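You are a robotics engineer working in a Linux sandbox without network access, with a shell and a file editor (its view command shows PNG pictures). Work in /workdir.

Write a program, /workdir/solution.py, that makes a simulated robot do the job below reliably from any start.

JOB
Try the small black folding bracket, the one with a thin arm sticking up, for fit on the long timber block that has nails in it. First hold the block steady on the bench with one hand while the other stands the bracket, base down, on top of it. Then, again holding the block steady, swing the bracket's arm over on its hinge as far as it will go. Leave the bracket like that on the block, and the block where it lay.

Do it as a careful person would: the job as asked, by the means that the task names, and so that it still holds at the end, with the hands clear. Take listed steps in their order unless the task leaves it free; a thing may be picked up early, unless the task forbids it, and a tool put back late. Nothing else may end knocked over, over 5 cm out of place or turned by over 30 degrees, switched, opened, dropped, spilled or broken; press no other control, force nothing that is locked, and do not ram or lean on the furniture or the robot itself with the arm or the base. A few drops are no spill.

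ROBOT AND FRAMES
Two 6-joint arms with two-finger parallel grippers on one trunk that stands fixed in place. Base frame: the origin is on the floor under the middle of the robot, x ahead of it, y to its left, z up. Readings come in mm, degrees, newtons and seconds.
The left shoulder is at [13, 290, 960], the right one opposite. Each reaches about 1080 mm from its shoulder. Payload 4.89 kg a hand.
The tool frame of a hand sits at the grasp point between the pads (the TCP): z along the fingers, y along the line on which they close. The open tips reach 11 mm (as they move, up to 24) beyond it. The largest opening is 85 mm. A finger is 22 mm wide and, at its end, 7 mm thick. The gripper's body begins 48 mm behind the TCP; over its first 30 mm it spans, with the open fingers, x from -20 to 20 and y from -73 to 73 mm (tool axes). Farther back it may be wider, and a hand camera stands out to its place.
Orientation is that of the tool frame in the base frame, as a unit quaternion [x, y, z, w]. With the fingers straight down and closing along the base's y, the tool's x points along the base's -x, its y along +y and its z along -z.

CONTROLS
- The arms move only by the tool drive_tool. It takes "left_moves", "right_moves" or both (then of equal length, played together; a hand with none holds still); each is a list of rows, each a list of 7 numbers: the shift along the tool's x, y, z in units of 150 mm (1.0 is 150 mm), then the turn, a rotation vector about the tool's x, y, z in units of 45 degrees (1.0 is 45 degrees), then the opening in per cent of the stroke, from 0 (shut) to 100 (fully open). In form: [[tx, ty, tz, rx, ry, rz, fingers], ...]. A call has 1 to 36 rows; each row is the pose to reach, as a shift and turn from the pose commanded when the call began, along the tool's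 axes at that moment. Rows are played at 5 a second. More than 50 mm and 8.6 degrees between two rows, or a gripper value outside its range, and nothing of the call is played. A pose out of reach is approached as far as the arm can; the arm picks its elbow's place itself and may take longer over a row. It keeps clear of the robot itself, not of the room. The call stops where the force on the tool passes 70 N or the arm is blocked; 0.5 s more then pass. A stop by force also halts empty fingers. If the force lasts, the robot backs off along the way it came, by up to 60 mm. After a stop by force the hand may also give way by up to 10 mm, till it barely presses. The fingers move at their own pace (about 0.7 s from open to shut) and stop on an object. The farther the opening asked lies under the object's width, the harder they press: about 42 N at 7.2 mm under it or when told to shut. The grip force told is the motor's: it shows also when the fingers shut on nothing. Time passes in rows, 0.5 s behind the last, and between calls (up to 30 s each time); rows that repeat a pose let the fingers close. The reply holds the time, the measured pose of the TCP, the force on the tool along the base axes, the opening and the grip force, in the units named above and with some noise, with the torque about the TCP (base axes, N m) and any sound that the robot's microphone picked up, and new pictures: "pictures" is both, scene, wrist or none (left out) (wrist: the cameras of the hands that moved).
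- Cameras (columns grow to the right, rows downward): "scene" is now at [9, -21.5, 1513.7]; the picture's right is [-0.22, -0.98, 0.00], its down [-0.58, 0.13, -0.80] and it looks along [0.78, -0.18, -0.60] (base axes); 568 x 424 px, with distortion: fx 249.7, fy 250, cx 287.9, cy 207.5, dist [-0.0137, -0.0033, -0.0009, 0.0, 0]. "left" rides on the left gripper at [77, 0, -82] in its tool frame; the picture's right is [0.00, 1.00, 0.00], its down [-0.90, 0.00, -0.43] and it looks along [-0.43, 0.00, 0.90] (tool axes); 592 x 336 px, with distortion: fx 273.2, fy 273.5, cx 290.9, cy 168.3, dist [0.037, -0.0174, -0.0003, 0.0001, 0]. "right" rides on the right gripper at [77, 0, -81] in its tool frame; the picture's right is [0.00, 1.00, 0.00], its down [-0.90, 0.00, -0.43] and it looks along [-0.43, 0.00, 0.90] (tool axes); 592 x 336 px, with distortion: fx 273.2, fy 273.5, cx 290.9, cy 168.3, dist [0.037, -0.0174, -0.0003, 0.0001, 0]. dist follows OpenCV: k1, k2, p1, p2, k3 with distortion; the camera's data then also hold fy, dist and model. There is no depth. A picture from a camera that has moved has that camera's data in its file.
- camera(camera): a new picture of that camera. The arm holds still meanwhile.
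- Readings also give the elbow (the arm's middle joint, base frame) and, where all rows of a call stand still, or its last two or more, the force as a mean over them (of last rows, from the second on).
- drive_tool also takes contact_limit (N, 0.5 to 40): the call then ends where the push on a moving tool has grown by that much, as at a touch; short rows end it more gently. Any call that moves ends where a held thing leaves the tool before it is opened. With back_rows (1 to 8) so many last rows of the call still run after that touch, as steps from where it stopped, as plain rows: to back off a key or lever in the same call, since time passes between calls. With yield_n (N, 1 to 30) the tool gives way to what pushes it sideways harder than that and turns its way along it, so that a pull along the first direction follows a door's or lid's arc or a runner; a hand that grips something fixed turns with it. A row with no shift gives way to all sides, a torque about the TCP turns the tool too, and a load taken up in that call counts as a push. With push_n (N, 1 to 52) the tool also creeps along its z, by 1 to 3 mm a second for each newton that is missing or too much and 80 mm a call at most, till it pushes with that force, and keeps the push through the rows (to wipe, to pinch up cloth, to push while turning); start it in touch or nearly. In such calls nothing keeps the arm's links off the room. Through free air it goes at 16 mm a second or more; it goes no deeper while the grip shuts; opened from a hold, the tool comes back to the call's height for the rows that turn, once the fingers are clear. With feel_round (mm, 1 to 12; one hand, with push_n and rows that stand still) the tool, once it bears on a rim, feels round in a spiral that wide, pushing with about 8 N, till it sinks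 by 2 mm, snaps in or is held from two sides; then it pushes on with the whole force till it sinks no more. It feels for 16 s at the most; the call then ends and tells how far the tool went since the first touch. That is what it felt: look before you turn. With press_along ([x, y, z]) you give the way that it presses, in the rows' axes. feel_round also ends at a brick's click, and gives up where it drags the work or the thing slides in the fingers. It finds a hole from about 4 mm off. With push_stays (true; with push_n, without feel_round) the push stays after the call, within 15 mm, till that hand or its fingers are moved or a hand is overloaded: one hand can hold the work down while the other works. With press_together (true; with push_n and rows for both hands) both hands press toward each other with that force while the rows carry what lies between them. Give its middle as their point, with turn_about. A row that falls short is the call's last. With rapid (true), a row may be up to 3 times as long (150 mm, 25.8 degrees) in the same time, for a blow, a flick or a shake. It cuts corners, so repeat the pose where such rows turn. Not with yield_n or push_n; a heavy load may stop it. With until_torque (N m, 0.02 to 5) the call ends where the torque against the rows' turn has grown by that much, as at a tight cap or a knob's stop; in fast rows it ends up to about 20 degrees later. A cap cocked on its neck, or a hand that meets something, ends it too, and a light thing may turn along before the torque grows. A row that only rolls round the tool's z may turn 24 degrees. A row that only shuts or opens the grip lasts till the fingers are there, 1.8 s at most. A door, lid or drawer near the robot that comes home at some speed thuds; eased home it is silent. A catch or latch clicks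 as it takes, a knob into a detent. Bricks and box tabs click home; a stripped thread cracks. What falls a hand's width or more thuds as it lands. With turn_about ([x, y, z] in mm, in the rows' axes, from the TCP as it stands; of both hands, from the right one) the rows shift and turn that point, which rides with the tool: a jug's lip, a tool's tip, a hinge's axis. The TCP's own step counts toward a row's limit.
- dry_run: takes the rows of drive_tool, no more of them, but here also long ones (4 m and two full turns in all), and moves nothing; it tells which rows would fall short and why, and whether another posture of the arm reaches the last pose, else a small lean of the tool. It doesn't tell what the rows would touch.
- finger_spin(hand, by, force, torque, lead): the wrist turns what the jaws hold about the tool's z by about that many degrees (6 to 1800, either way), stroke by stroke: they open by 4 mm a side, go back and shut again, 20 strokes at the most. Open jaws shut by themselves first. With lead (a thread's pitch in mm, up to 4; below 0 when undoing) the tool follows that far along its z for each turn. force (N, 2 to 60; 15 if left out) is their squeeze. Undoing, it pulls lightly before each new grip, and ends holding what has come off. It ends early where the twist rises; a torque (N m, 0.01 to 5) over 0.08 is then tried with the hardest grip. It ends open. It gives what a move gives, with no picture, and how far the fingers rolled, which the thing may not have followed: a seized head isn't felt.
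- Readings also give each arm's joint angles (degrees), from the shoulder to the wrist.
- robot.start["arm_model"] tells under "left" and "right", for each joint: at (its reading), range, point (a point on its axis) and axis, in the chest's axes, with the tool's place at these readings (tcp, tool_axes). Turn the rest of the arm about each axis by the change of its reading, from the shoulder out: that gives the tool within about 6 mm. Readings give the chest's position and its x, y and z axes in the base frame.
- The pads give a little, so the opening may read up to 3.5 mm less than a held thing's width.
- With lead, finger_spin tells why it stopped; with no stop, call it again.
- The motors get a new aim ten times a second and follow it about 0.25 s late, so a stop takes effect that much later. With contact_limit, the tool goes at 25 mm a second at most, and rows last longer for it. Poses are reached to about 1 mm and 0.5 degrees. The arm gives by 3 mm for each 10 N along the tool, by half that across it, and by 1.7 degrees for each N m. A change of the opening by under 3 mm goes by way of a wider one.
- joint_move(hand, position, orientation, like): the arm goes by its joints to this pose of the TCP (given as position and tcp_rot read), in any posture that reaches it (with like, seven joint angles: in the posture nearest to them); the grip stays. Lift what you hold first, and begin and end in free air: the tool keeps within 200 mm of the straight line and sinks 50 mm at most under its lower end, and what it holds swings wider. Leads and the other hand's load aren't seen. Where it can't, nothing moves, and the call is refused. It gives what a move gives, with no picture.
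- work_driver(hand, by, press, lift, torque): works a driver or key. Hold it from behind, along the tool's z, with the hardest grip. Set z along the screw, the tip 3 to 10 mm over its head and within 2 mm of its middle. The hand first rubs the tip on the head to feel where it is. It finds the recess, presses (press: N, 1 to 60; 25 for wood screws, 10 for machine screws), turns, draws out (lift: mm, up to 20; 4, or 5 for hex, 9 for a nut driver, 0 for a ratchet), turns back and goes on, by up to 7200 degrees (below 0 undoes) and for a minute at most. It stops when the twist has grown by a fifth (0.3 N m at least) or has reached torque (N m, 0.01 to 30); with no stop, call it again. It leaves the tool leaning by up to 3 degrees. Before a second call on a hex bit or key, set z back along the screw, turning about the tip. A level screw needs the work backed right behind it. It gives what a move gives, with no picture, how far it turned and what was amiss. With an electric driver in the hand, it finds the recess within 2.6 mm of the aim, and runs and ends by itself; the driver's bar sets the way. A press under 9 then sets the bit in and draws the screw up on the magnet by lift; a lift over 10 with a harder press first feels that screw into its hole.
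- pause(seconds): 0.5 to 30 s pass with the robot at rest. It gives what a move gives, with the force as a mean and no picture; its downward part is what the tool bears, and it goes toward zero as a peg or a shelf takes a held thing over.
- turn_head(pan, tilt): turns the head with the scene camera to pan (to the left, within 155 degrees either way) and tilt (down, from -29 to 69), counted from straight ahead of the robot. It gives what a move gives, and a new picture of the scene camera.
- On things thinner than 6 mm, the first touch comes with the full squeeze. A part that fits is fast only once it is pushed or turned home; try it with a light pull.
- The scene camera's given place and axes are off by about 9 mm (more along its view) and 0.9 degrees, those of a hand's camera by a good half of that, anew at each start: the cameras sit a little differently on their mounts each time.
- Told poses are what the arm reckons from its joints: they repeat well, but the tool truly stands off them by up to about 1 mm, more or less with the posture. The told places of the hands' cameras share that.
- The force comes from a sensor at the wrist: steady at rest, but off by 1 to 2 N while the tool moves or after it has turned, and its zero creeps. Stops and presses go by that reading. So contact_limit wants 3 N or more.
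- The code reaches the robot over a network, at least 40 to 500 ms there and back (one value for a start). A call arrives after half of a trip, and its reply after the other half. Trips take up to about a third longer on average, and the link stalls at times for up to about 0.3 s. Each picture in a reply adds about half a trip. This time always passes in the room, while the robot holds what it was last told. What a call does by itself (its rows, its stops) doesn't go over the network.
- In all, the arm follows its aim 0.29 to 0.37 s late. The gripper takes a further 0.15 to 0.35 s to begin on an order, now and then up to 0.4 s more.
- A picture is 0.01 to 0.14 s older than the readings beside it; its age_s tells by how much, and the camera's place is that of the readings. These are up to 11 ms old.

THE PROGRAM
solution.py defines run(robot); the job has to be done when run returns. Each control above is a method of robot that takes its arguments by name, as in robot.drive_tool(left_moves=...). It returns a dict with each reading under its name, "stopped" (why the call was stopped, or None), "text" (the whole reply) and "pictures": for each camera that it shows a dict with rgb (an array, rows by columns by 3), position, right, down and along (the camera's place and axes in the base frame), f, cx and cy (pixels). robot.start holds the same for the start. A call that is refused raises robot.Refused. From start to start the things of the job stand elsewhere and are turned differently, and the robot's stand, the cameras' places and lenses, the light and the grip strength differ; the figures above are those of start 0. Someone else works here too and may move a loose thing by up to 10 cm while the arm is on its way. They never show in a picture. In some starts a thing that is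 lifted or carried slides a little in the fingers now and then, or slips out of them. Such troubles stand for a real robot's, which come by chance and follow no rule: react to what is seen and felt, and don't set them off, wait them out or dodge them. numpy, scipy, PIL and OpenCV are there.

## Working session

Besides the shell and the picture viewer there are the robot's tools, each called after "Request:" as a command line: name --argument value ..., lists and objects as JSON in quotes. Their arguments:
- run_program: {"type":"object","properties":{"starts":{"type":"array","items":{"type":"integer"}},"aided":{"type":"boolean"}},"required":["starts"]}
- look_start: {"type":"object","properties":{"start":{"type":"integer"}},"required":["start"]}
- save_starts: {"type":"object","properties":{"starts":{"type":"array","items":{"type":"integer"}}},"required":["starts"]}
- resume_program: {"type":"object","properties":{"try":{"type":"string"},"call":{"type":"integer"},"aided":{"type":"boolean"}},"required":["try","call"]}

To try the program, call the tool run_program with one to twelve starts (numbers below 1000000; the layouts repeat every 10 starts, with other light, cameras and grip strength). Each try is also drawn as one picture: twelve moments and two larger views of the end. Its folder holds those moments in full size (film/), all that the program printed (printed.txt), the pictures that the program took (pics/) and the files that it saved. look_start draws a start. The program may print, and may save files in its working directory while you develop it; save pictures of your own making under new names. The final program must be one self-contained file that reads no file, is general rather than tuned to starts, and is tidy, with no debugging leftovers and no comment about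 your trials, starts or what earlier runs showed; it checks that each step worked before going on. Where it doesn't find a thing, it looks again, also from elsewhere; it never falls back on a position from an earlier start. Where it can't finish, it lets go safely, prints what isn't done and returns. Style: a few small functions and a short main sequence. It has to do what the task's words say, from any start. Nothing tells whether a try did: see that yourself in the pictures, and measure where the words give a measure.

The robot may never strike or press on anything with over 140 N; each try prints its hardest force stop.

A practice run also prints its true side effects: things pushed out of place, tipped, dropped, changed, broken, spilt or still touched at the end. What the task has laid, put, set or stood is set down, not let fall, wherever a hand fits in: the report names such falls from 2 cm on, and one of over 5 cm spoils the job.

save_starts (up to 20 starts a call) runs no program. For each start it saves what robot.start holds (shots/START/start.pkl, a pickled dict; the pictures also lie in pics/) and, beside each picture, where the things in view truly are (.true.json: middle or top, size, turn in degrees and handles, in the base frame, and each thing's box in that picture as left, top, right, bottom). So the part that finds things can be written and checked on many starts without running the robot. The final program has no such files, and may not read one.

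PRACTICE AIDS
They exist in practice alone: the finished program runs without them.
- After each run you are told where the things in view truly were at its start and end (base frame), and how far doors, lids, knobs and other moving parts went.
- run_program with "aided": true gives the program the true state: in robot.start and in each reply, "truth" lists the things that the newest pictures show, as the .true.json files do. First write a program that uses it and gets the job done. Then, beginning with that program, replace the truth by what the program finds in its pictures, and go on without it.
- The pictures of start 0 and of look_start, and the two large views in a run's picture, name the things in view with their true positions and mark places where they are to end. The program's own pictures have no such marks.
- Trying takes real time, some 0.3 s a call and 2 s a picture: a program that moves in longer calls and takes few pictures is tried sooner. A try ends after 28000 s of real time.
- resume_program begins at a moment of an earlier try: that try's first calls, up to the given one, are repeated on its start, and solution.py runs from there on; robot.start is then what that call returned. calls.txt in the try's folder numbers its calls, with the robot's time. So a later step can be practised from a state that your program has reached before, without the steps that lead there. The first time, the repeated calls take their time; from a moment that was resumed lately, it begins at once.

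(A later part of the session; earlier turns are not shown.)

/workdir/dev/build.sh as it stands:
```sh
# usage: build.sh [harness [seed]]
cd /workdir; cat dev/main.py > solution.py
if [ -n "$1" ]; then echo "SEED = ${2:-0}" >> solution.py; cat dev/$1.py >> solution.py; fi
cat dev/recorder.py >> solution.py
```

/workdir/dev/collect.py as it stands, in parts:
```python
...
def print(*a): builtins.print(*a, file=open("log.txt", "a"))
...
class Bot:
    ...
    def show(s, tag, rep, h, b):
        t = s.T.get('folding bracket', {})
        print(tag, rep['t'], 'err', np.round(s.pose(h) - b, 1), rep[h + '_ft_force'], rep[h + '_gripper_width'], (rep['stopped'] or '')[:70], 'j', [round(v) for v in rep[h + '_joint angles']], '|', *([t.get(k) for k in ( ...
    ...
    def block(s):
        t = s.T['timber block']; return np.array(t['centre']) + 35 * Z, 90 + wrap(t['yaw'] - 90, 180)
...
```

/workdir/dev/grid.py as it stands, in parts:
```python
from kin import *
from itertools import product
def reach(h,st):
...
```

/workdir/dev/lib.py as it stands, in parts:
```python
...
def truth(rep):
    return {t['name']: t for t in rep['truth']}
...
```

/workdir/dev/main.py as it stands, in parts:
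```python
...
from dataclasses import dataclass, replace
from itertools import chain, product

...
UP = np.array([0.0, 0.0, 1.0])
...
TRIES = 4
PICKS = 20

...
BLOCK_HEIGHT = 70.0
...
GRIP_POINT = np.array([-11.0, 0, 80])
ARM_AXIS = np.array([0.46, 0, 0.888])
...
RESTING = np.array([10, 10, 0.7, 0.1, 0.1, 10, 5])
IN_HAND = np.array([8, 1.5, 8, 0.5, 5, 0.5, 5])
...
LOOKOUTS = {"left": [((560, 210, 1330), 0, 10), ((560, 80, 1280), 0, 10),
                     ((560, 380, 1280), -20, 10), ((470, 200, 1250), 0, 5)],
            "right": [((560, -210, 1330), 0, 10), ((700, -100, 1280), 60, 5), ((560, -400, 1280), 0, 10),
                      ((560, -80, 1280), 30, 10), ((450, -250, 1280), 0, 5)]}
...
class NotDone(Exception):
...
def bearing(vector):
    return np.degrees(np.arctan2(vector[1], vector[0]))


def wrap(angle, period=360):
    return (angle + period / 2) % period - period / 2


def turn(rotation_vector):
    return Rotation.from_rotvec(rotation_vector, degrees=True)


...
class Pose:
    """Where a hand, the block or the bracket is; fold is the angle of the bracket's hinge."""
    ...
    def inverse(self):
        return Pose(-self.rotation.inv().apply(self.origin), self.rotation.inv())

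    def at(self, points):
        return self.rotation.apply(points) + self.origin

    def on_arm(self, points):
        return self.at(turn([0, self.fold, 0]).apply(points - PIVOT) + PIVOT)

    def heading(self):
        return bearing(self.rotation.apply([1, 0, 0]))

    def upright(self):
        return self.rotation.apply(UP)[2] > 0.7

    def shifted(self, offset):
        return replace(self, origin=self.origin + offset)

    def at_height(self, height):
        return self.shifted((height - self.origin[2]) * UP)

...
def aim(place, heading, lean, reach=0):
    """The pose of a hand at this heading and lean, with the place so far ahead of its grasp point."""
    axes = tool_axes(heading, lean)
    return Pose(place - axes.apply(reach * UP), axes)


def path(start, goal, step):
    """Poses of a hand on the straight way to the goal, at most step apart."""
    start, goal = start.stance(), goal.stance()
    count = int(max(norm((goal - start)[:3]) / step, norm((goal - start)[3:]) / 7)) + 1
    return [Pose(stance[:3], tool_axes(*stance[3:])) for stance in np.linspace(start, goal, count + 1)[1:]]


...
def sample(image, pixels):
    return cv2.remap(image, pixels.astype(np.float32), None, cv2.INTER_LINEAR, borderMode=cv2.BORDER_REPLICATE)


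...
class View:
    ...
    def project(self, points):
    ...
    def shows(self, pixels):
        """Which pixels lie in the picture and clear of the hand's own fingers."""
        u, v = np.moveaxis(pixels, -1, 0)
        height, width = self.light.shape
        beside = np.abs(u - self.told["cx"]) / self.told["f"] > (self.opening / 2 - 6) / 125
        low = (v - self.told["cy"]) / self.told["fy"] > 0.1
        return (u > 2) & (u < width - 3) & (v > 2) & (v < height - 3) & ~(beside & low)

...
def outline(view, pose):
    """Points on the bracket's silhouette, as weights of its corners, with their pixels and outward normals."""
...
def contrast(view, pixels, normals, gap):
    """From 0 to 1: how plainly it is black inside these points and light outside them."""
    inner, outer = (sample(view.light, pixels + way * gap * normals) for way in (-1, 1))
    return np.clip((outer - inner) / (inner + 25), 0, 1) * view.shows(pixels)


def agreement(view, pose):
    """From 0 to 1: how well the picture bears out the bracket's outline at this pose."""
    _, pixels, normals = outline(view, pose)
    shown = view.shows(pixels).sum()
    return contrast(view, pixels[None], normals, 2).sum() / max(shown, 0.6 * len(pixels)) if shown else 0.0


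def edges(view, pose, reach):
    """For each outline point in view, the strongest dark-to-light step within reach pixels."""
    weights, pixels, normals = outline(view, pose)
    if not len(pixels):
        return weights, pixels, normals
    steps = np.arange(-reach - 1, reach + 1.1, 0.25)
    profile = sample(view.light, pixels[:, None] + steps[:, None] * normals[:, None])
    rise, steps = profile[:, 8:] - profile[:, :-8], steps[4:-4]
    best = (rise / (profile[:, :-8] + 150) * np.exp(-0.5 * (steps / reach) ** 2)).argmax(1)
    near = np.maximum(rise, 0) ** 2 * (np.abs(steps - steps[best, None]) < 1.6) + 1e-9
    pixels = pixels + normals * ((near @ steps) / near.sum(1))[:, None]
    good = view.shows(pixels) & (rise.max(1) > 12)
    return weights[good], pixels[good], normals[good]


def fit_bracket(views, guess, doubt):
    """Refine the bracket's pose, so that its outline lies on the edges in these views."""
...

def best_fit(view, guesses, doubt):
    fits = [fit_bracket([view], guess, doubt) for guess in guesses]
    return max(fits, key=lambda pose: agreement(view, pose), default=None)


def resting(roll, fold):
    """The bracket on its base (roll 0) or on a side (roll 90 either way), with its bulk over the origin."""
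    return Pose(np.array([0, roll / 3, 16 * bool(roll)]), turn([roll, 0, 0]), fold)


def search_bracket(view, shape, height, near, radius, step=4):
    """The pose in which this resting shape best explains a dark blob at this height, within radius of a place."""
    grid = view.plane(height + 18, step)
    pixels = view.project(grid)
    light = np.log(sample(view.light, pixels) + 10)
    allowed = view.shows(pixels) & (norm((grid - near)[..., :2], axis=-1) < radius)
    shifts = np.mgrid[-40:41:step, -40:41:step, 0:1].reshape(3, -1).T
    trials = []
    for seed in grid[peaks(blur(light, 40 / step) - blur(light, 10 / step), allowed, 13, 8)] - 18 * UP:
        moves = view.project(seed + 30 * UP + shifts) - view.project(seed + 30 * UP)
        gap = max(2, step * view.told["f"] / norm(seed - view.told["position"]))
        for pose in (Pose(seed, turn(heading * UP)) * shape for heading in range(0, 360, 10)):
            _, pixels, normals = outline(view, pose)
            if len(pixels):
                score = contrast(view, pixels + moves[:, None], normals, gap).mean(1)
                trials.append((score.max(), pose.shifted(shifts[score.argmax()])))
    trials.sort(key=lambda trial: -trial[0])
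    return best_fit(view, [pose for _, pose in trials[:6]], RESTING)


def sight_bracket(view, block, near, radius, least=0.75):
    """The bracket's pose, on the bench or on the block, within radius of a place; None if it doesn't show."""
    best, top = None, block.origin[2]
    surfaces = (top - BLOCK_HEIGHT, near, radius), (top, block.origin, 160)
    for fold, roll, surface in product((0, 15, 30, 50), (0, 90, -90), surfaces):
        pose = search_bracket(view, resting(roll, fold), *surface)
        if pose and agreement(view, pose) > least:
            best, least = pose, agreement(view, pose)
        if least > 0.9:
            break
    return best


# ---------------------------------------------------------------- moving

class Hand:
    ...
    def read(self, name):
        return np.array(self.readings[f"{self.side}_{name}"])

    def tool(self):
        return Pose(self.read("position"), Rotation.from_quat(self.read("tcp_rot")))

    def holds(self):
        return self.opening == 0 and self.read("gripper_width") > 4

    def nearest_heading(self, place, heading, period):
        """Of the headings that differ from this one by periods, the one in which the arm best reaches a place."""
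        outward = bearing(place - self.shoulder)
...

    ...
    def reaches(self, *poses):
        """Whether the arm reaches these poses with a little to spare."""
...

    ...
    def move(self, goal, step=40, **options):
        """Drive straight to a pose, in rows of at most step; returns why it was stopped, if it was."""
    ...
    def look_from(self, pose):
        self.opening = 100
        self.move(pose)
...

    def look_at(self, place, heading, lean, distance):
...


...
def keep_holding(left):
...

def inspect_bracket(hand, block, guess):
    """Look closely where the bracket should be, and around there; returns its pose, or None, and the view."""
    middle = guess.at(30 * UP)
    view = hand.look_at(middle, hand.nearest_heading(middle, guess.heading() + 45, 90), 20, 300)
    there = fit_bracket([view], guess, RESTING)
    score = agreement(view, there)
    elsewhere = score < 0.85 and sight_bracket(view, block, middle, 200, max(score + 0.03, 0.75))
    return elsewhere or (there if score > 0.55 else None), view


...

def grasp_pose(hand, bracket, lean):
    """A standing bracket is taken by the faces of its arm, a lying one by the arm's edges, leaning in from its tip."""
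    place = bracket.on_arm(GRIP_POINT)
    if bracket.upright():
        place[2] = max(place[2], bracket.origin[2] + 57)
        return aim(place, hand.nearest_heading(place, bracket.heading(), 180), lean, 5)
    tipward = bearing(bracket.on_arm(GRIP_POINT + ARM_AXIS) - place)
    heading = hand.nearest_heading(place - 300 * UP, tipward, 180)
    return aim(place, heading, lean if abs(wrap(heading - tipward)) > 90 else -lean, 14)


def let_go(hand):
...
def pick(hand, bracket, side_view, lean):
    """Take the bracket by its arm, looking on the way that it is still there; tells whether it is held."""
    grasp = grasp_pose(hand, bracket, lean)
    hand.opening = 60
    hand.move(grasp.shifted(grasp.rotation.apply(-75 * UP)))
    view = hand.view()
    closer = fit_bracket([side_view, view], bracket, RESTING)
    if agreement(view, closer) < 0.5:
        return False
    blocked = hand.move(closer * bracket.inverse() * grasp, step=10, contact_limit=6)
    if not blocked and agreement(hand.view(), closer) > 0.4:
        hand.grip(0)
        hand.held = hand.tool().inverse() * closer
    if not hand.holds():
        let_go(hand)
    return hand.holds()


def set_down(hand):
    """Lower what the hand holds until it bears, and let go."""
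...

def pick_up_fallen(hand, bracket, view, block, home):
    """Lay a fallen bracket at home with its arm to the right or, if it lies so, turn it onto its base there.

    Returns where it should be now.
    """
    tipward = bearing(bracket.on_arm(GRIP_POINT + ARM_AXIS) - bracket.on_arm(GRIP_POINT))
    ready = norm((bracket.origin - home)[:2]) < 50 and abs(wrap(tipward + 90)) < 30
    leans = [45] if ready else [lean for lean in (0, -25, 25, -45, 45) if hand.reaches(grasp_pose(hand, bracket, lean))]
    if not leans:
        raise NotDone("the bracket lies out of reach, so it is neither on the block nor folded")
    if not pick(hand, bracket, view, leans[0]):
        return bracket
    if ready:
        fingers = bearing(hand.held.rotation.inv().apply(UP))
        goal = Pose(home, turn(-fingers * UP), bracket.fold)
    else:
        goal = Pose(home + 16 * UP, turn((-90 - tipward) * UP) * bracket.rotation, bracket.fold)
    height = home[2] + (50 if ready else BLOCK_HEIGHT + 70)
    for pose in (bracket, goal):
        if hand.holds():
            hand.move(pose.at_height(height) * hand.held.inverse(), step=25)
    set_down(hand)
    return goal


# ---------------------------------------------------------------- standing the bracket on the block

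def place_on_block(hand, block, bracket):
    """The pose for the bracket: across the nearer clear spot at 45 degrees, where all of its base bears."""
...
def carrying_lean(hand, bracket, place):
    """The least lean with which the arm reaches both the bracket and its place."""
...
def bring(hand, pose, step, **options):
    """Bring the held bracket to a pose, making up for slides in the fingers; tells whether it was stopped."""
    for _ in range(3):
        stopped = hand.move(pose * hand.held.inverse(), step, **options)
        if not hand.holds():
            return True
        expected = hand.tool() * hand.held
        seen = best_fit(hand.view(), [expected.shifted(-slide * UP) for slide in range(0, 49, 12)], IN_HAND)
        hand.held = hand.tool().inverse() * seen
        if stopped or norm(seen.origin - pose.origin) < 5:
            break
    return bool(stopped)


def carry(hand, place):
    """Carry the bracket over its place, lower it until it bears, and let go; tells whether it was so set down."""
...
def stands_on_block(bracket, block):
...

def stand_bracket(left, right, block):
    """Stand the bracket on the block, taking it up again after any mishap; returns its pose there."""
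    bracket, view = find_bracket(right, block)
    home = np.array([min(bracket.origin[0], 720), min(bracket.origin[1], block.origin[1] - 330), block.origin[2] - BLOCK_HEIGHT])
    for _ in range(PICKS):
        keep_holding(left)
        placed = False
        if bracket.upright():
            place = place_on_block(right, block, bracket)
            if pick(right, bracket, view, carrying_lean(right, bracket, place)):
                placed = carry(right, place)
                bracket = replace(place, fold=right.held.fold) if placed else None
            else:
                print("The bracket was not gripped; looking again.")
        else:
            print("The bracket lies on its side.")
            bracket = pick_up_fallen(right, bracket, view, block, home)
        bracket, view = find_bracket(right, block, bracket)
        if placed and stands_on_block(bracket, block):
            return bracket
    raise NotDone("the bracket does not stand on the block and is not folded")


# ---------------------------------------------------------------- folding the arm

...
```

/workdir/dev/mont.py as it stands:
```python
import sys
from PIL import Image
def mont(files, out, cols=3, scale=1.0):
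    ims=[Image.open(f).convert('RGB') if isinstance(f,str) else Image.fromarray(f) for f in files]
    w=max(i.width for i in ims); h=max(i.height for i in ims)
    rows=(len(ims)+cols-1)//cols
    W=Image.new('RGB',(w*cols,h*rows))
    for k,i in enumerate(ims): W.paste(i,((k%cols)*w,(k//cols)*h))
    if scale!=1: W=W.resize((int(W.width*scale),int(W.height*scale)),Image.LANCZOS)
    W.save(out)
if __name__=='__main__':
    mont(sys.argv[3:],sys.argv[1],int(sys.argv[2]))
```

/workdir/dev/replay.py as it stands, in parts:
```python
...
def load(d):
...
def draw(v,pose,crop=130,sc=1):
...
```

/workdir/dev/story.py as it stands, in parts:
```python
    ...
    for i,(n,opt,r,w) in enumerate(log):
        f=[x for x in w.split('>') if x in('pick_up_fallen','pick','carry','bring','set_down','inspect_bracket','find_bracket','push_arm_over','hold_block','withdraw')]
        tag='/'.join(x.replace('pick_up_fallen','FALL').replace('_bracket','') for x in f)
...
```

Request:
run_program --starts '[0,113,115]' --aided true

```text
start 0: the program ran to its end; ended at 397 s after 299 calls; force stops 0; side effects: fold bracket tipped; picture: runs/015_start0/film.png
truly, at the start (base frame, mm): timber block middle [642.0, 71.0, 975.0], turned -73.0 degrees; folding bracket middle [637.0, -175.0, 958.0], turned 112.0 degrees; bracket arm middle [645.0, -195.0, 995.0], turned to 0.0 degrees (shut 0.0, open 55.0); started nail middle [613.0, 167.0, 1017.0], slid to 0.0 (shut 0.0, open 28.0); beech dowel middle [639.0, 81.0, 1010.0], slid to 0.0 (shut 0.0, open 25.0); rusty nail middle [668.0, -15.0, 998.0], slid to 0.0 (shut 0.0, open 30.0)
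truly, at the end (base frame, mm): timber block middle [642.0, 71.0, 975.0], turned -73.0 degrees; folding bracket middle [702.0, -216.0, 956.0], turned -157.0 degrees; bracket arm middle [737.0, -241.0, 956.0], turned to 0.4 degrees (shut 0.0, open 55.0); started nail middle [612.0, 166.0, 1017.0], slid to -0.0 (shut 0.0, open 28.0); beech dowel middle [639.0, 80.0, 1010.0], slid to 0.0 (shut 0.0, open 25.0); rusty nail middle [668.0, -15.0, 998.0], slid to 0.0 (shut 0.0, open 30.0); orange flat screwdriver middle [880.0, 48.0, 953.0], turned -86.0 degrees; broad plastic scraper middle [876.0, 248.0, 942.0], turned -87.0 degrees; shaft handwheel middle [1000.0, 97.0, 1019.0], turned to -0.0 degrees (shut 0.0, open 360.0)
truly, parts that move: bracket arm turns from 0 (shut) to 55 (open) degrees: 0 at the start, 0 to 0.4 on the way, 0.4 at the end; started nail slides from 0 (shut) to 28 (open) mm: 0 at the start, 0 to 0 on the way, -0 at the end; beech dowel slides from 0 (shut) to 25 (open) mm: 0 at the start, 0 to 0 on the way, 0 at the end; rusty nail slides from 0 (shut) to 30 (open) mm: 0 at the start, 0 to 0 on the way, 0 at the end; shaft handwheel turns from 0 (shut) to 360 (open) degrees: -0 at the start, -0 to -0 on the way, -0 at the end; gearbox cover slides from -1 (shut) to 1 (open) mm: 0 at the start, 0 to 0 on the way, 0 at the end; filler pipe turns from 0 (shut) to 180 (open) degrees: 0 at the start, 0 to 0 on the way, 0 at the end; hex cover bolt turns from 0 (shut) to 180 (open) degrees: 0 at the start, 0 to 0 on the way, 0 at the end
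The bracket lies on its side.
The bracket lies on its side.
The bracket lies on its side.
The bracket lies on its side.
The bracket lies on its side.
The bracket lies on its side.
The bracket lies on its side.
The bracket lies on its side.
The bracket lies on its side.
The bracket lies on its side.
The bracket lies on its side.
The bracket lies on its side.
The bracket lies on its side.
The bracket lies on its side.
The bracket lies on its side.
The bracket lies on its side.
The bracket lies on its side.
The bracket lies on its side.
The bracket lies on its side.
The bracket lies on its side.
Not done: the bracket does not stand on the block and is not folded

start 113: the program ran to its end; ended at 332 s after 96 calls; force stops 0; side effects: none; picture: runs/015_start113/film.png
truly, at the start (base frame, mm): timber block middle [745.0, 36.0, 975.0], turned 91.0 degrees; folding bracket middle [653.0, -283.0, 958.0], turned 32.0 degrees; bracket arm middle [635.0, -295.0, 995.0], turned to 0.0 degrees (shut 0.0, open 55.0); beech dowel middle [745.0, 26.0, 1010.0], slid to 0.0 (shut 0.0, open 25.0); started nail middle [746.0, -64.0, 1017.0], slid to 0.0 (shut 0.0, open 28.0); rusty nail middle [744.0, 126.0, 998.0], slid to 0.0 (shut 0.0, open 30.0)
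truly, at the end (base frame, mm): timber block middle [745.0, 36.0, 975.0], turned 91.0 degrees; folding bracket middle [742.0, -25.0, 1028.0], turned 46.0 degrees; bracket arm middle [741.0, -26.0, 1035.0], turned to 55.0 degrees (shut 0.0, open 55.0); rusty nail middle [744.0, 126.0, 998.0], slid to 0.0 (shut 0.0, open 30.0); beech dowel middle [745.0, 26.0, 1010.0], slid to 0.0 (shut 0.0, open 25.0); started nail middle [746.0, -64.0, 1017.0], slid to -0.0 (shut 0.0, open 28.0); broad plastic scraper middle [876.0, 198.0, 942.0], turned -87.0 degrees; orange flat screwdriver middle [880.0, -2.0, 953.0], turned -86.0 degrees; shaft handwheel middle [1000.0, 47.0, 1019.0], turned to -0.0 degrees (shut 0.0, open 360.0); hex cover bolt middle [946.0, -182.0, 1037.0], turned to 0.0 degrees (shut 0.0, open 180.0)
truly, parts that move: bracket arm turns from 0 (shut) to 55 (open) degrees: 0 at the start, 0 to 55 on the way, 55 at the end; beech dowel slides from 0 (shut) to 25 (open) mm: 0 at the start, 0 to 0 on the way, 0 at the end; started nail slides from 0 (shut) to 28 (open) mm: 0 at the start, 0 to 0 on the way, -0 at the end; rusty nail slides from 0 (shut) to 30 (open) mm: 0 at the start, 0 to 0 on the way, 0 at the end; shaft handwheel turns from 0 (shut) to 360 (open) degrees: -0 at the start, -0 to -0 on the way, -0 at the end; hex cover bolt turns from 0 (shut) to 180 (open) degrees: 0 at the start, 0 to 0 on the way, 0 at the end; gearbox cover slides from -1 (shut) to 1 (open) mm: 0 at the start, 0 to 0 on the way, 0 at the end; filler pipe turns from 0 (shut) to 180 (open) degrees: 0 at the start, 0 to 0 on the way, 0 at the end
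The bracket lies on its side.
The bracket slipped out of the fingers.
short [-0.9 -0.5 -0.8]

start 115: the program ran to its end; ended at 394 s after 227 calls; force stops 0; side effects: fold bracket tipped; picture: runs/015_start115/film.png
truly, at the start (base frame, mm): timber block middle [633.0, 191.0, 975.0], turned 91.0 degrees; folding bracket middle [557.0, -285.0, 958.0], turned 69.0 degrees; bracket arm middle [549.0, -306.0, 995.0], turned to 0.0 degrees (shut 0.0, open 55.0); started nail middle [634.0, 91.0, 1017.0], slid to 0.0 (shut 0.0, open 28.0); beech dowel middle [633.0, 181.0, 1010.0], slid to 0.0 (shut 0.0, open 25.0)
truly, at the end (base frame, mm): timber block middle [633.0, 191.0, 975.0], turned 90.0 degrees; folding bracket middle [577.0, -138.0, 956.0], turned 84.0 degrees; bracket arm middle [538.0, -156.0, 956.0], turned to 0.1 degrees (shut 0.0, open 55.0); rusty nail middle [633.0, 281.0, 998.0], slid to 0.0 (shut 0.0, open 30.0); beech dowel middle [633.0, 181.0, 1010.0], slid to 0.0 (shut 0.0, open 25.0); started nail middle [634.0, 91.0, 1017.0], slid to 0.0 (shut 0.0, open 28.0); broad plastic scraper middle [826.0, 247.0, 942.0], turned -87.0 degrees; orange flat screwdriver middle [830.0, 48.0, 953.0], turned -86.0 degrees; shaft handwheel middle [950.0, 97.0, 1019.0], turned to -0.0 degrees (shut 0.0, open 360.0); microfibre cloth middle [953.0, 497.0, 943.0], its own corners [[788.0, 666.0, 944.0], [785.0, 343.0, 943.0], [1108.0, 334.0, 944.0], [1111.0, 658.0, 943.0]], 100% lying open; socket cap screw middle [898.0, -246.0, 1037.0], turned to 0.0 degrees (shut 0.0, open 360.0)
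truly, parts that move: bracket arm turns from 0 (shut) to 55 (open) degrees: 0 at the start, 0 to 0.1 on the way, 0.1 at the end; started nail slides from 0 (shut) to 28 (open) mm: 0 at the start, 0 to 0 on the way, 0 at the end; beech dowel slides from 0 (shut) to 25 (open) mm: 0 at the start, 0 to 0 on the way, 0 at the end; rusty nail slides from 0 (shut) to 30 (open) mm: 0 at the start, 0 to 0 on the way, 0 at the end; socket cap screw turns from 0 (shut) to 360 (open) degrees: 0 at the start, 0 to 0 on the way, 0 at the end; shaft handwheel turns from 0 (shut) to 360 (open) degrees: -0 at the start, -0 to -0 on the way, -0 at the end; hex cover bolt turns from 0 (shut) to 180 (open) degrees: 0 at the start, 0 to 0 on the way, 0 at the end; split pin slides from 0 (shut) to 26 (open) mm: -0 at the start, -0 to -0 on the way, -0 at the end
The bracket lies on its side.
The bracket lies on its side.
The bracket lies on its side.
The bracket lies on its side.
The bracket lies on its side.
The bracket lies on its side.
The bracket lies on its side.
The bracket lies on its side.
The bracket lies on its side.
The bracket lies on its side.
The bracket lies on its side.
The bracket lies on its side.
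The bracket lies on its side.
The bracket lies on its side.
The bracket lies on its side.
The bracket lies on its side.
The bracket lies on its side.
The bracket lies on its side.
The bracket lies on its side.
The bracket lies on its side.
Not done: the bracket does not stand on the block and is not folded
```

```bash
cd /workdir && python dev/story.py '015_*' | cut -c1-1500; python dev/show.py runs/015_start115 33 46
```

```text
015_start0 20 find [637,-175,958]y112 t0 f0.0 | 27 grip 7.9 | 34 find [702,-216,956]y-157 t90 f0.4
015_start113 20 find [653,-283,958]y32 t0 f0.0 | 27 grip 7.9 | 29  SHORT | 32 set_down SHORT | 34 find [759,-226,956]y-44 t90 f0.5 | 46 grip 24.0 | 47 FALL STOP 5 (right hand): the held thing left the tool; the comma | 51 find/inspect [789,-209,958]y-24 t0 f7.1 | 57 grip 7.2 | 62 find [792,-210,958]y-24 t0 f14.0 | 70 grip 7.9 | 72 carry/bring [792,-210,1078]y-24 t10 f3.2 | 74 carry/bring [792,-210,1085]y-24 t4 f-0.0 | 76 carry/bring [742,-25,1083]y46 t0 f-0.0 | 78 carry/bring [741,-25,1088]y46 t0 f-0.0 | 80 carry/bring [742,-25,1040]y46 t0 f-0.0 | 82 carry/bring [741,-25,1028]y46 t0 f0.0 | 86 find/inspect [742,-25,1028]y46 t0 f0.1 | 93 find/inspect [742,-25,1028]y46 t0 f55.0
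015_start115 20 find [557,-285,958]y69 t0 f0.0 | 27 grip 8.1 | 34 find [577,-138,956]y84 t90 f0.1
33 89.5 stand_bracket>find_bracket><genexpr>>look_from>move>follow [560.9, -209.9, 1329.8] [-1.5, 1.4, -3.2] 85.2 0.0  []
34 cam stand_bracket>find_bracket><genexpr>>look_from>view [577.0, -138.0, 956.0] 84.0 90 0.1
35 123.6 stand_bracket>find_bracket><genexpr>>look_from>move>follow [699.5, -100.6, 1279.9] [-0.2, -0.6, -1.5] 85.2 0.0  []
36 cam stand_bracket>find_bracket><genexpr>>look_from>view [577.0, -138.0, 956.0] 84.0 90 0.1
37 157.7 stand_bracket>find_bracket><genexpr>>look_from>move>follow [561.6, -399.3, 1281.5] [-2.0, 1.0, -3.7] 85.2 0.0  []
38 cam stand_bracket>find_bracket><genexpr>>look_from>view [577.0, -138.0, 956.0] 84.0 90 0.1
39 180.4 stand_bracket>find_bracket><genexpr>>look_from>move>follow [560.1, -80.1, 1278.5] [-0.7, -0.5, -2.1] 85.2 0.0  []
40 cam stand_bracket>find_bracket><genexpr>>look_from>view [577.0, -138.0, 956.0] 84.0 90 0.1
41 213.1 stand_bracket>find_bracket><genexpr>>look_from>move>follow [451.0, -250.3, 1280.1] [-1.2, 1.8, -2.6] 85.2 0.2  []
42 cam stand_bracket>find_bracket><genexpr>>look_from>view [577.0, -138.0, 956.0] 84.0 90 0.1
43 234.4 stand_bracket>find_bracket>inspect_bracket>look_at>look_from>move>follow [476.5, -209.6, 1116.8] [-0.8, -0.6, -1.7] 85.2 0.0  []
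44 cam stand_bracket>find_bracket>inspect_bracket>look_at>look_from>view [577.0, -138.0, 956.0] 84.0 90 0.1Traceback (most recent call last):
  File "/workdir/dev/show.py", line 10, in <module>
    print(i,rep['t'],w,rep[h+'_position'],rep[h+'_ft_force'],rep[h+'_gripper_width'],rep[h+'_grip_force'],(rep['stopped'] or '')[:90],[l for l in rep['text'].split('\n') if 'sound' in l or 'heard' in l])
            ~~~^^^^^
KeyError: 't'
```

```bash
cd /workdir && sed -i "s/^    print(i,rep\['t'\]/    if name=='dry_run': print(i,'dry',rep['text'][:150]); continue\n&/" dev/show.py && python dev/show.py runs/015_start115 45 58 | cut -c1-230;  python dev/show.py runs/015_start0 35 50 | cut -c1-230; python dev/show.py runs/015_start113 44 48 | cut -c1-250; python - <<'E'
import sys; sys.path.insert(0,'/workdir/dev')
from replay import *
ims=[]
for d,I in (('015_start115',(34,36,44)),('015_start0',(34,36,0))):
    V,b=load(d)
    if d.endswith('t0'): I=[34,36,[i for i in V if i>36 and 'pick' in V[i].where][0]]
    ims+= [V[i].rgb.astype(np.uint8) for i in I]
mont(ims,'/workdir/m0.png',3,0.85)
E
```

```text
45 dry every row is in reach
46 dry every row is in reach
47 dry every row is in reach
48 dry every row is in reach
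49 dry every row is in reach
50 239.4 stand_bracket>pick_up_fallen>pick>move>follow [586.9, -112.8, 1044.6] [0.5, -1.0, -0.3] 51.2 0.0  []
51 cam stand_bracket>pick_up_fallen>pick>view [577.0, -138.0, 956.0] 84.0 90 0.1
52 242.1 stand_bracket>find_bracket>inspect_bracket>look_at>look_from>move>follow [477.3, -207.3, 1117.4] [-0.9, -0.3, -2.0] 85.2 0.0  []
53 cam stand_bracket>find_bracket>inspect_bracket>look_at>look_from>view [577.0, -138.0, 956.0] 84.0 90 0.1
54 dry every row is in reach
55 dry every row is in reach
56 dry every row is in reach
57 dry every row is in reach
58 dry every row is in reach
35 65.2 stand_bracket>find_bracket>inspect_bracket>look_at>look_from>move>follow [600.5, -185.7, 1116.4] [0.3, -1.2, 2.0] 85.2 0.1  []
36 cam stand_bracket>find_bracket>inspect_bracket>look_at>look_from>view [702.0, -216.0, 956.0] -157.0 90 0.4
37 dry every row is in reach
38 dry every row is in reach
39 dry every row is in reach
40 dry every row is in reach
41 dry every row is in reach
42 70.2 stand_bracket>pick_up_fallen>pick>move>follow [737.0, -269.4, 1045.3] [-2.5, 3.5, 2.6] 51.1 0.0  []
43 cam stand_bracket>pick_up_fallen>pick>view [702.0, -216.0, 956.0] -157.0 90 0.4
44 74.3 stand_bracket>pick_up_fallen>pick>move>follow [736.8, -268.2, 970.7] [-0.3, -0.3, -0.1] 51.1 0.0  []
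45 cam stand_bracket>pick_up_fallen>pick>view [702.0, -216.0, 956.0] -157.0 90 0.4
46 76.2 stand_bracket>pick_up_fallen>pick>let_go>grip>follow [736.9, -268.2, 970.8] [-0.1, -1.2, 0.5] 51.1 0.1  []
47 77.4 stand_bracket>pick_up_fallen>pick>let_go>shift>move>follow [736.3, -268.5, 1045.6] [0.0, -0.3, -1.0] 51.1 0.1  []
48 81.5 stand_bracket>find_bracket>inspect_bracket>look_at>look_from>move>follow [602.8, -185.5, 1115.9] [2.5, -4.6, -2.5] 85.2 0.0  []
49 cam stand_bracket>find_bracket>inspect_bracket>look_at>look_from>view [702.0, -216.0, 956.0] -157.0 90 0.4
50 dry every row is in reach
44 125.8 stand_bracket>pick_up_fallen>pick>move>follow [793.6, -174.5, 972.1] [0.1, 0.4, 0.6] 50.9 0.1  []
45 cam stand_bracket>pick_up_fallen>pick>view [759.0, -226.0, 956.0] -44.0 90 0.5
46 128.1 stand_bracket>pick_up_fallen>pick>grip>follow [793.8, -174.7, 972.3] [-0.8, 1.3, 2.6] 24.0 26.7  []
47 129.9 stand_bracket>pick_up_fallen>move>follow [794.6, -175.4, 1070.6] [0.5, 0.1, 0.0] 0.0 21.6 stopped in row 5 (right hand): the held thing left the tool; the commanded pose is now the []
48 132.2 stand_bracket>pick_up_fallen>set_down>let_go>grip>follow [794.6, -175.7, 1070.8] [-0.2, 0.4, 0.6] 51.6 0.0  []
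```

View /workdir/m0.png

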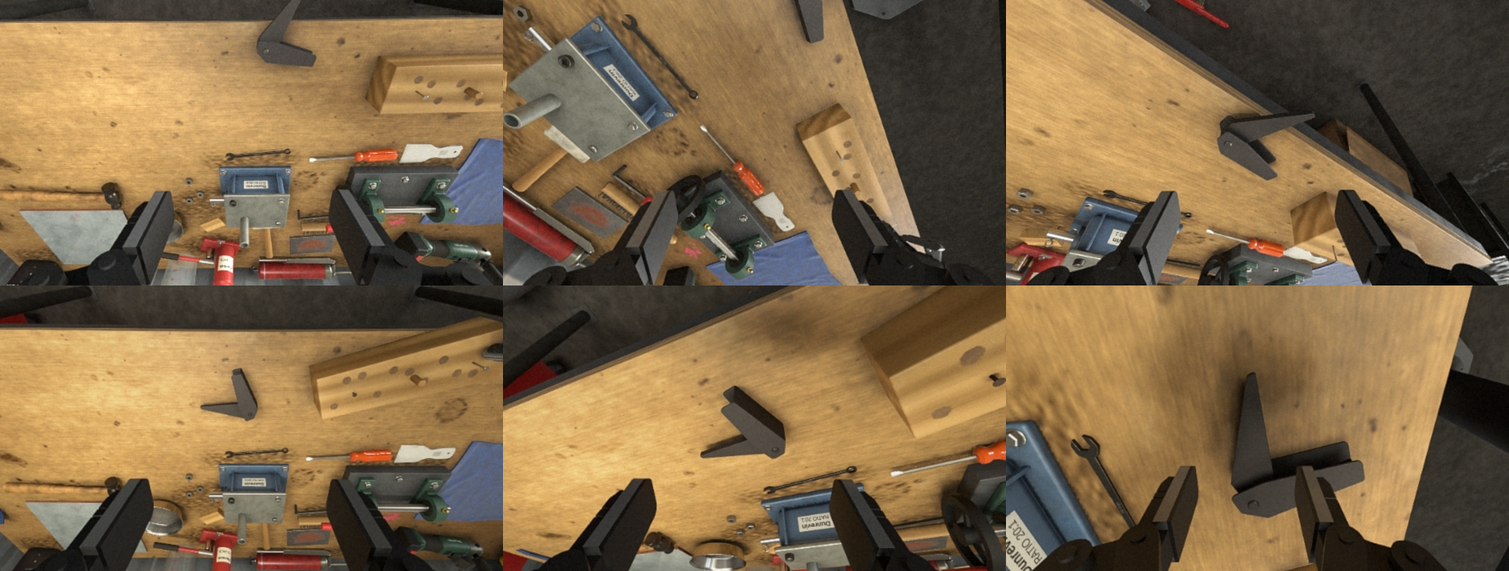

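```bash
cd /workdir && cat > dev/cands.py <<'E'
import sys,time; sys.path.insert(0,'/workdir/dev')
from replay import *
import main
from multiprocessing import Pool
def one(a):
    d,i=a; V,block=load(d); v=V[i]; t=v.truth['folding bracket']; top=block.origin[2]; C=[]
    near,rad=(np.array([13,-290,960.]),1000) if 'inspect' not in v.where else (np.array(t['centre'])+[40,40,0],200)
    def keep(view,guesses,doubt):
        C.extend(fit_bracket([view],g,doubt) for g in guesses[:4])
    main.best_fit=keep
    for fold,roll,su in product((0,15,30,50),(0,90,-90),((top-70,near,rad),(top,block.origin,160))):
        main.search_bracket(v,resting(roll,fold),*su)
    return d,i,v,C
if __name__=='__main__':
    jobs=[(a.split(':')[0],int(i)) for a in sys.argv[2:] for i in a.split(':')[1].split(',')]
    with Pool(2) as p: pickle.dump(p.map(one,jobs,1),open(sys.argv[1],'wb'))
E
python - <<'E'
import sys; sys.path.insert(0,'/workdir/dev')
from replay import *
for d in ('012_start106','012_start116','012_start108','010_start104','015_start113','012_start115','012_start117','012_start112'):
    V,b=load(d); print(d,[(i,v.truth['folding bracket']['tilt']) for i,v in V.items() if ('inspect' in v.where or 'find_bracket' in v.where) and 'folding bracket' in v.truth][:14])
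E
OMP_NUM_THREADS=1 timeout 570 python dev/cands.py /tmp/c1.pkl 015_start115:34,38,40,42,44 015_start0:34,36 015_start113:34,36,51,86 012_start104:20,22,46 014_start106:20,40,48 014_start114:22,40,47 012_start115:20,22 012_start117:20,22 012_start112:20,22
```

```text
012_start106 [(20, 0), (22, 0), (39, 0), (45, 0)]
012_start116 [(20, 0), (22, 0), (32, 0), (51, 0), (57, 0)]
012_start108 [(20, 0), (22, 0), (34, 0), (48, 0), (60, 0), (70, 0), (84, 0), (86, 0), (88, 0), (105, 0), (111, 0)]
010_start104 [(20, 0), (22, 0), (32, 0), (42, 0), (67, 90), (69, 90), (71, 90), (73, 90), (75, 90)]
015_start113 [(20, 0), (22, 0), (34, 90), (36, 90), (51, 0), (62, 0), (64, 0), (86, 0), (93, 0)]
012_start115 [(20, 0), (22, 0), (39, 0), (45, 0)]
012_start117 [(20, 0), (22, 0), (39, 0), (45, 0)]
012_start112 [(20, 0), (22, 0), (39, 0), (45, 0)]
```

```bash
cd /workdir; ls -la /tmp/c1.pkl; pgrep -af cands.py; cat > dev/score.py <<'E'
import sys; sys.path.insert(0,'/workdir/dev')
from replay import *
D=sum((pickle.load(open(f,'rb')) for f in sys.argv[1:]),[])
def feats(v,p):
    _,px,n=outline(v,p)
    if not len(px): return None
    sh=v.shows(px); inner,outer=(sample(v.light,px[None]+w*2*n)[0] for w in(-1,1))
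    mm=2.5*norm(p.origin-v.told['position'])/v.told['f']
    return inner[sh],outer[sh],mm,len(px)
def right(v,p):
    t=v.truth['folding bracket']
    return norm(p.at(18*UP)-t['centre'])<10 and abs(wrap(p.heading()-t['yaw']))<7 and abs(p.fold-v.truth['bracket arm']['now'])<8 and p.upright()==(t['tilt']<20)
def sc(f,kind):
    i,o,mm,n=f; c=np.clip((o-i)/(i+25),0,1)
    if not len(c): return -9
    if kind=='A': return c.sum()/max(len(c),0.6*n)
    a,b=kind; clash=np.clip((i-110)/50,0,1)
    return (c-a-b*clash).sum()*mm
K=['A',(0.2,1),(0.35,0),(0.35,1),(0.5,0),(0.5,1)]
print(K)
for d,i,v,C in D:
    F=[(feats(v,p),right(v,p),p) for p in C]; F=[f for f in F if f[0]]; t=v.truth['folding bracket']; o=[]
    for k in K:
        T=max([sc(f,k) for f,r,p in F if r],default=np.nan)
        W=max([sc(f,k) for f,r,p in F if not r and norm(p.origin[:2]-t['centre'][:2])<70],default=np.nan)
        X=max([sc(f,k) for f,r,p in F if norm(p.origin[:2]-t['centre'][:2])>=70],default=np.nan)
        m=100 if k=='A' else 1; o.append(f"{T*m:4.0f}{W*m:4.0f}{X*m:4.0f}{'!' if not T>np.nanmax([W,X]) else ' '}")
    print(d[2:3]+d[9:].ljust(4),str(i).ljust(3),'L' if t['tilt']>20 else 'S','|'.join(o))
E
[ -f /tmp/c1.pkl ] && python dev/score.py /tmp/c1.pkl
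```

```text
-rw-r--r-- 1 agent agent 98775636 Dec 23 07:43 /tmp/c1.pkl
['A', (0.2, 1), (0.35, 0), (0.35, 1), (0.5, 0), (0.5, 1)]
5115  34  L   64  70  73!| 231 192 219 | 153 163 170!| 153 122 170!|  74  93 122!|  74  53 122!
5115  38  L   70  58  69 | 297 172 148 | 210 140 100 | 206  76 100 | 120  49  53 | 115 -19  53 
5115  40  L   74  73  56 | 229 229 135 | 168 188  79!| 165 154  63 | 104 113  22!| 100  78  -9 
5115  42  L   73  83  52!| 274 238 136 | 204 218  70!| 193 170  70 | 123 150   9!| 112 102   5 
5115  44  L   76  78  53!| 239 156  57 | 176 144  65 | 174 106  -2 | 112  94  10 | 110  56 -60 
50    34  L   97  66  58 | 314  66 154 | 303 140 101 | 241   6  87 | 229  63  35 | 167 -54  27 
50    36  L   92  69  66 | 253  91 119 | 218 123 115 | 195  36  63 | 161  67  59 | 138 -20   7 
5113  34  L   94  83  52 | 330 232  83 | 263 187 108 | 263 173   7 | 196 128  11 | 196 114 -68 
5113  36  L   96  85  57 | 268 196 134 | 216 151  87 | 216 150  74 | 163 105  27 | 163 105  14 
5113  51  S   84  87  63!| 191 187 119 | 152 145  88 | 152 145  73 | 112 104  42 | 112 104  27 
5113  86  S   76  59  58 | 242 114 144 | 178  88  89 | 176  56  83 | 112  32  32 | 111  -2  22 
2104  20  S   84  68  52 | 260 130 162 | 211 137  88 | 195  67  79 | 146  75  30 | 130   5  -1 
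2104  22  S   92  79  59 | 292 177  63 | 231 149  80 | 231 127  13 | 170  98  30 | 169  76 -36 
2104  46  L   94  83  71 | 349 238 158 | 278 212 111 | 278 173 111 | 207 141  64 | 207 109  64 
4106  20  S   97  80  59 | 406 252 133 | 332 233 139 | 326 174  93 | 252 156  99 | 246  96  53 
4106  40  S   73  71  67 | 165 189 185!| 159 139 133 | 102 130 122!|  96  74  70 |  39  71  59!
4106  48  S   83  68  61 | 184 164 160 | 170 130 112 | 132 104  96 | 117  70  48 |  79  44  33 
4114  22  S   83  79  59 | 272 175 136 | 207 161 101 | 207 120  73 | 143 106  39 | 142  65  11 
4114  40  S   80  74  54 | 256 164 145 | 192 141  83 | 192  94  79 | 127  86  17 | 127  35  14 
4114  47  S   95  79  58 | 270 183 135 | 217 141 105 | 216 120  71 | 163  93  36 | 162  57   8 
2115  20  S   89  78  73 | 320 243 201 | 266 213 144 | 246 169 144 | 192 138 102 | 171  94 102 
2115  22  S  100  79 nan | 307 164 nan | 260 151 nan | 247 113 nan | 200  99 nan | 187  62 nan 
2117  20  S   97  92  74 | 346 283 421!| 328 287 307 | 266 207 303!| 248 211 189 | 186 131 186!
2117  22  S   95  75  46 | 238 139-113 | 234 136  37 | 179  88-164 | 175  85 -15 | 120  38-215 
2112  20  S   98  80  49 | 342 198  84 | 285 197  71 | 274 133  44 | 217 130  26 | 205  69   3 
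2112  22  S   97  80  40 | 307 179 -41 | 250 156  22 | 247 129-109 | 189 104 -45 | 187  78-176 
```

```bash
cd /workdir && python - <<'E'
s=open('dev/score.py').read()
s=s.replace("a,b=kind; clash=np.clip((i-110)/50,0,1)\n    return (c-a-b*clash).sum()*mm","""if kind=='P': return c.sum()**2/max(len(c),0.6*n)*mm
    if kind=='Q': return c.sum()/max(len(c),0.6*n)*np.sqrt(n*mm)*10
    a,b,th=kind; clash=np.clip((i-th)/50,0,1)
    return (c-a-b*clash).sum()*mm""").replace("K=['A',(0.2,1),(0.35,0),(0.35,1),(0.5,0),(0.5,1)]","K=['P','Q',(0.2,0,0),(0.25,1,135),(0.25,0.5,120)]")
s+="""
for d,i,v,C in D:
    if d.endswith('117') and i==20 or d=='015_start115' and i in(34,42):
        C=sorted([p for p in C if feats(v,p)],key=lambda p:-sc(feats(v,p),(0.25,1,135))); globals().setdefault('ims',[]).extend(draw(v,p,80,2) for p in C[:1]+[p for p in C if not right(v,p)][:1])
mont(ims,'/workdir/m0.png',6,0.75)
"""
open('dev/score.py','w').write(s)
E
python dev/score.py /tmp/c1.pkl | grep -E '!|\[|5115|5113  51|4106'
```

```text
['P', 'Q', (0.2, 0, 0), (0.25, 1, 135), (0.25, 0.5, 120)]
5115  34  L  216 228 206!| 157 151 185!| 232 233 219!| 205 172 203 | 205 190 203 
5115  38  L  294 206 134 | 183 147 149 | 301 235 148 | 269 148 132 | 269 173 132 
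5115  40  L  236 264 118!| 175 162 109 | 233 263 141!| 211 211 111 | 210 223 111!
5115  42  L  286 313 134!| 169 177 116!| 285 286 166!| 258 224 114 | 257 243 114 
5115  44  L  248 204 103 | 158 143 125 | 241 194 121 | 219 143  82 | 219 159  76 
5113  51  S  206 212 124!| 185 185 129!| 191 187 134 | 178 173 115 | 178 173 114 
4106  20  S  505 332 134 | 225 182 149 | 412 311 179 | 384 229 149 | 383 256 148 
4106  40  S  222 194 187 | 149 139 137 | 222 203 196 | 189 175 175 | 182 172 173 
4106  48  S  244 182 160 | 156 135 126 | 222 190 176 | 190 151 149 | 192 154 150 
2117  20  S  497 425 431 | 223 206 213 | 408 363 424!| 375 302 385!| 367 311 385!
```

View /workdir/m0.png

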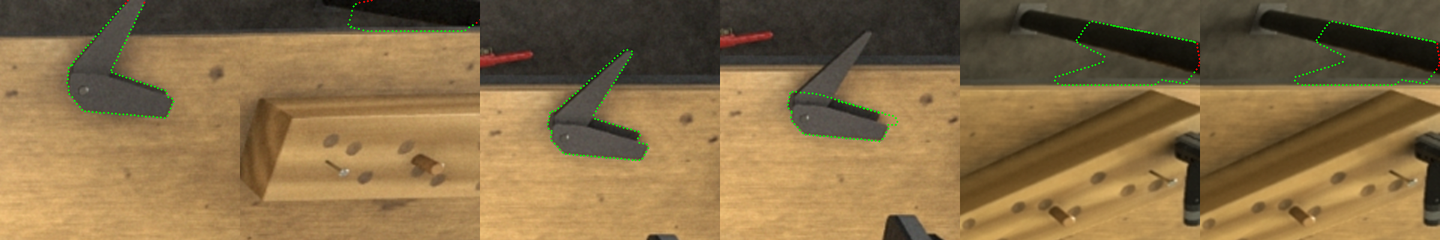

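```bash
cd /workdir && python - <<'E'
s=open('dev/main.py').read()
def rep(a,b,n=1):
    global s
    assert s.count(a)==n,(a,s.count(a))
    s=s.replace(a,b)
def between(a,b,new):
    global s
    i=s.index(a); j=s.index(b,i); s=s[:i]+new+s[j:]
rep('''def edges(view, pose, reach):''','''def evidence(view, pose):
    """How much of the picture's edges this pose accounts for, less what it wrongly takes for black."""
    _, pixels, normals = outline(view, pose)
    too_light = np.clip((sample(view.light, pixels[None] - 2 * normals) - 135) / 50, 0, 1)
    return (contrast(view, pixels[None], normals, 2) - (0.25 + too_light) * view.shows(pixels)).sum()


def edges(view, pose, reach):''')
between('def best_fit','def resting','')
rep('''    """The pose in which this resting shape best explains a dark blob at this height, within radius of a place."""''','''    """The poses in which this resting shape best explains dark blobs at this height, within radius of a place."""''')
rep('''    return best_fit(view, [pose for _, pose in trials[:6]], RESTING)''','''    return [fit_bracket([view], pose, RESTING) for _, pose in trials[:4]]''')
between('def sight_bracket','# ---------------------------------------------------------------- moving','''def sight_bracket(view, block, near, radius):
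    """The bracket's pose, on the bench or on the block, within radius of a place; None if it doesn't show."""
    fits, top = [], block.origin[2]
    surfaces = (top - BLOCK_HEIGHT, near, radius), (top, block.origin, 160)
    for fold, roll, surface in product((0, 15, 30, 50), (0, 90, -90), surfaces):
        fits += [(agreement(view, pose), pose) for pose in search_bracket(view, resting(roll, fold), *surface)]
        if any(score > 0.9 for score, _ in fits):
            break
    fits = [pose for score, pose in sorted(fits, key=lambda fit: -fit[0]) if score > 0.65]
    rivals = [pose for pose in fits if norm(view.project(pose.origin) - view.project(fits[0].origin)) < 40]
    return max(rivals, key=lambda pose: evidence(view, pose), default=None)


''')
rep('''        expected = hand.tool() * hand.held
        seen = best_fit(hand.view(), [expected.shifted(-slide * UP) for slide in range(0, 49, 12)], IN_HAND)
''','''        expected, view = hand.tool() * hand.held, hand.view()
        fits = [fit_bracket([view], expected.shifted(-slide * UP), IN_HAND) for slide in range(0, 49, 12)]
        seen = max(fits, key=lambda fit: agreement(view, fit))
''')
between('def inspect_bracket','def grasp_pose','''def close_view(hand, bracket):
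    middle = bracket.at(30 * UP)
    return hand.look_at(middle, hand.nearest_heading(middle, bracket.heading() + 45, 90), 20, 300)


def find_bracket(hand, block, expected=None):
    """Look where the bracket is expected, else search the bench and the block; returns its pose and a close view."""
    if expected:
        view = close_view(hand, expected)
        bracket = fit_bracket([view], expected, RESTING)
        if agreement(view, bracket) > 0.6:
            return bracket, view
    for lookout in LOOKOUTS[hand.side]:
        if guess := sight_bracket(hand.look_from(aim(*lookout)), block, hand.shoulder, 1000):
            view = close_view(hand, guess)
            if bracket := sight_bracket(view, block, guess.origin, 150):
                return bracket, view
    raise NotDone("the bracket is not to be seen, so it is neither on the block nor folded")


''')
rep('from itertools import chain, product','from itertools import product')
rep('''    if not blocked and agreement(hand.view(), closer) > 0.4:''','''    print("last check", round(agreement(hand.view(), closer), 2))
    if not blocked:''')
between('def pick_up_fallen','# ---------------------------------------------------------------- standing','''def pick_up_fallen(hand, bracket, view, block):
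    """Lay a fallen bracket well right of the block, arm to the right; if it lies so, turn it onto its base there."""
    home = block.origin - [0, 400, BLOCK_HEIGHT]
    tipward = bearing(bracket.on_arm(GRIP_POINT + ARM_AXIS) - bracket.on_arm(GRIP_POINT))
    ready = norm(bracket.origin - home) < 60 and abs(wrap(tipward + 90)) < 30
    leans = [45] if ready else [lean for lean in (0, -25, 25, -45, 45) if hand.reaches(grasp_pose(hand, bracket, lean))]
    if not leans:
        raise NotDone("the bracket lies out of reach, so it is neither on the block nor folded")
    if not pick(hand, bracket, view, leans[0]):
        return
    if ready:
        goal = Pose(home, turn(-bearing(hand.held.rotation.inv().apply(UP)) * UP))
    else:
        goal = Pose(home, turn((-90 - tipward) * UP) * bracket.rotation)
    height = home[2] + (50 if ready else BLOCK_HEIGHT + 70)
    for pose in (bracket, goal):
        if hand.holds():
            hand.move(pose.at_height(height) * hand.held.inverse(), step=25)
            hand.view()
    set_down(hand)


''')
between('def stand_bracket','# ---------------------------------------------------------------- folding','''def stand_bracket(left, right, block):
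    """Stand the bracket on the block, taking it up again after any mishap; returns its pose there."""
    placed = None
    for _ in range(PICKS):
        bracket, view = find_bracket(right, block, placed)
        if placed and stands_on_block(bracket, block):
            return bracket
        keep_holding(left)
        placed = None
        if bracket.upright():
            place = place_on_block(right, block, bracket)
            if pick(right, bracket, view, carrying_lean(right, bracket, place)) and carry(right, place):
                placed = replace(place, fold=right.held.fold)
        else:
            print("The bracket lies on its side.")
            pick_up_fallen(right, bracket, view, block)
    raise NotDone("the bracket does not stand on the block and is not folded")


''')
rep('''    if not hand.holds():
        let_go(hand)
    return hand.holds()''','''    if not hand.holds():
        print("The bracket was not gripped; looking again.")
        let_go(hand)
    return hand.holds()''')
open('dev/main.py','w').write(s)
E
sed -i 's/^PICKS = 20/PICKS = 5/' dev/main.py; sh dev/build.sh tipper 0; python -c "import solution"; sed -i "s/'inspect_bracket',/'close_view',/" dev/story.py
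```

```text
(no output)
```

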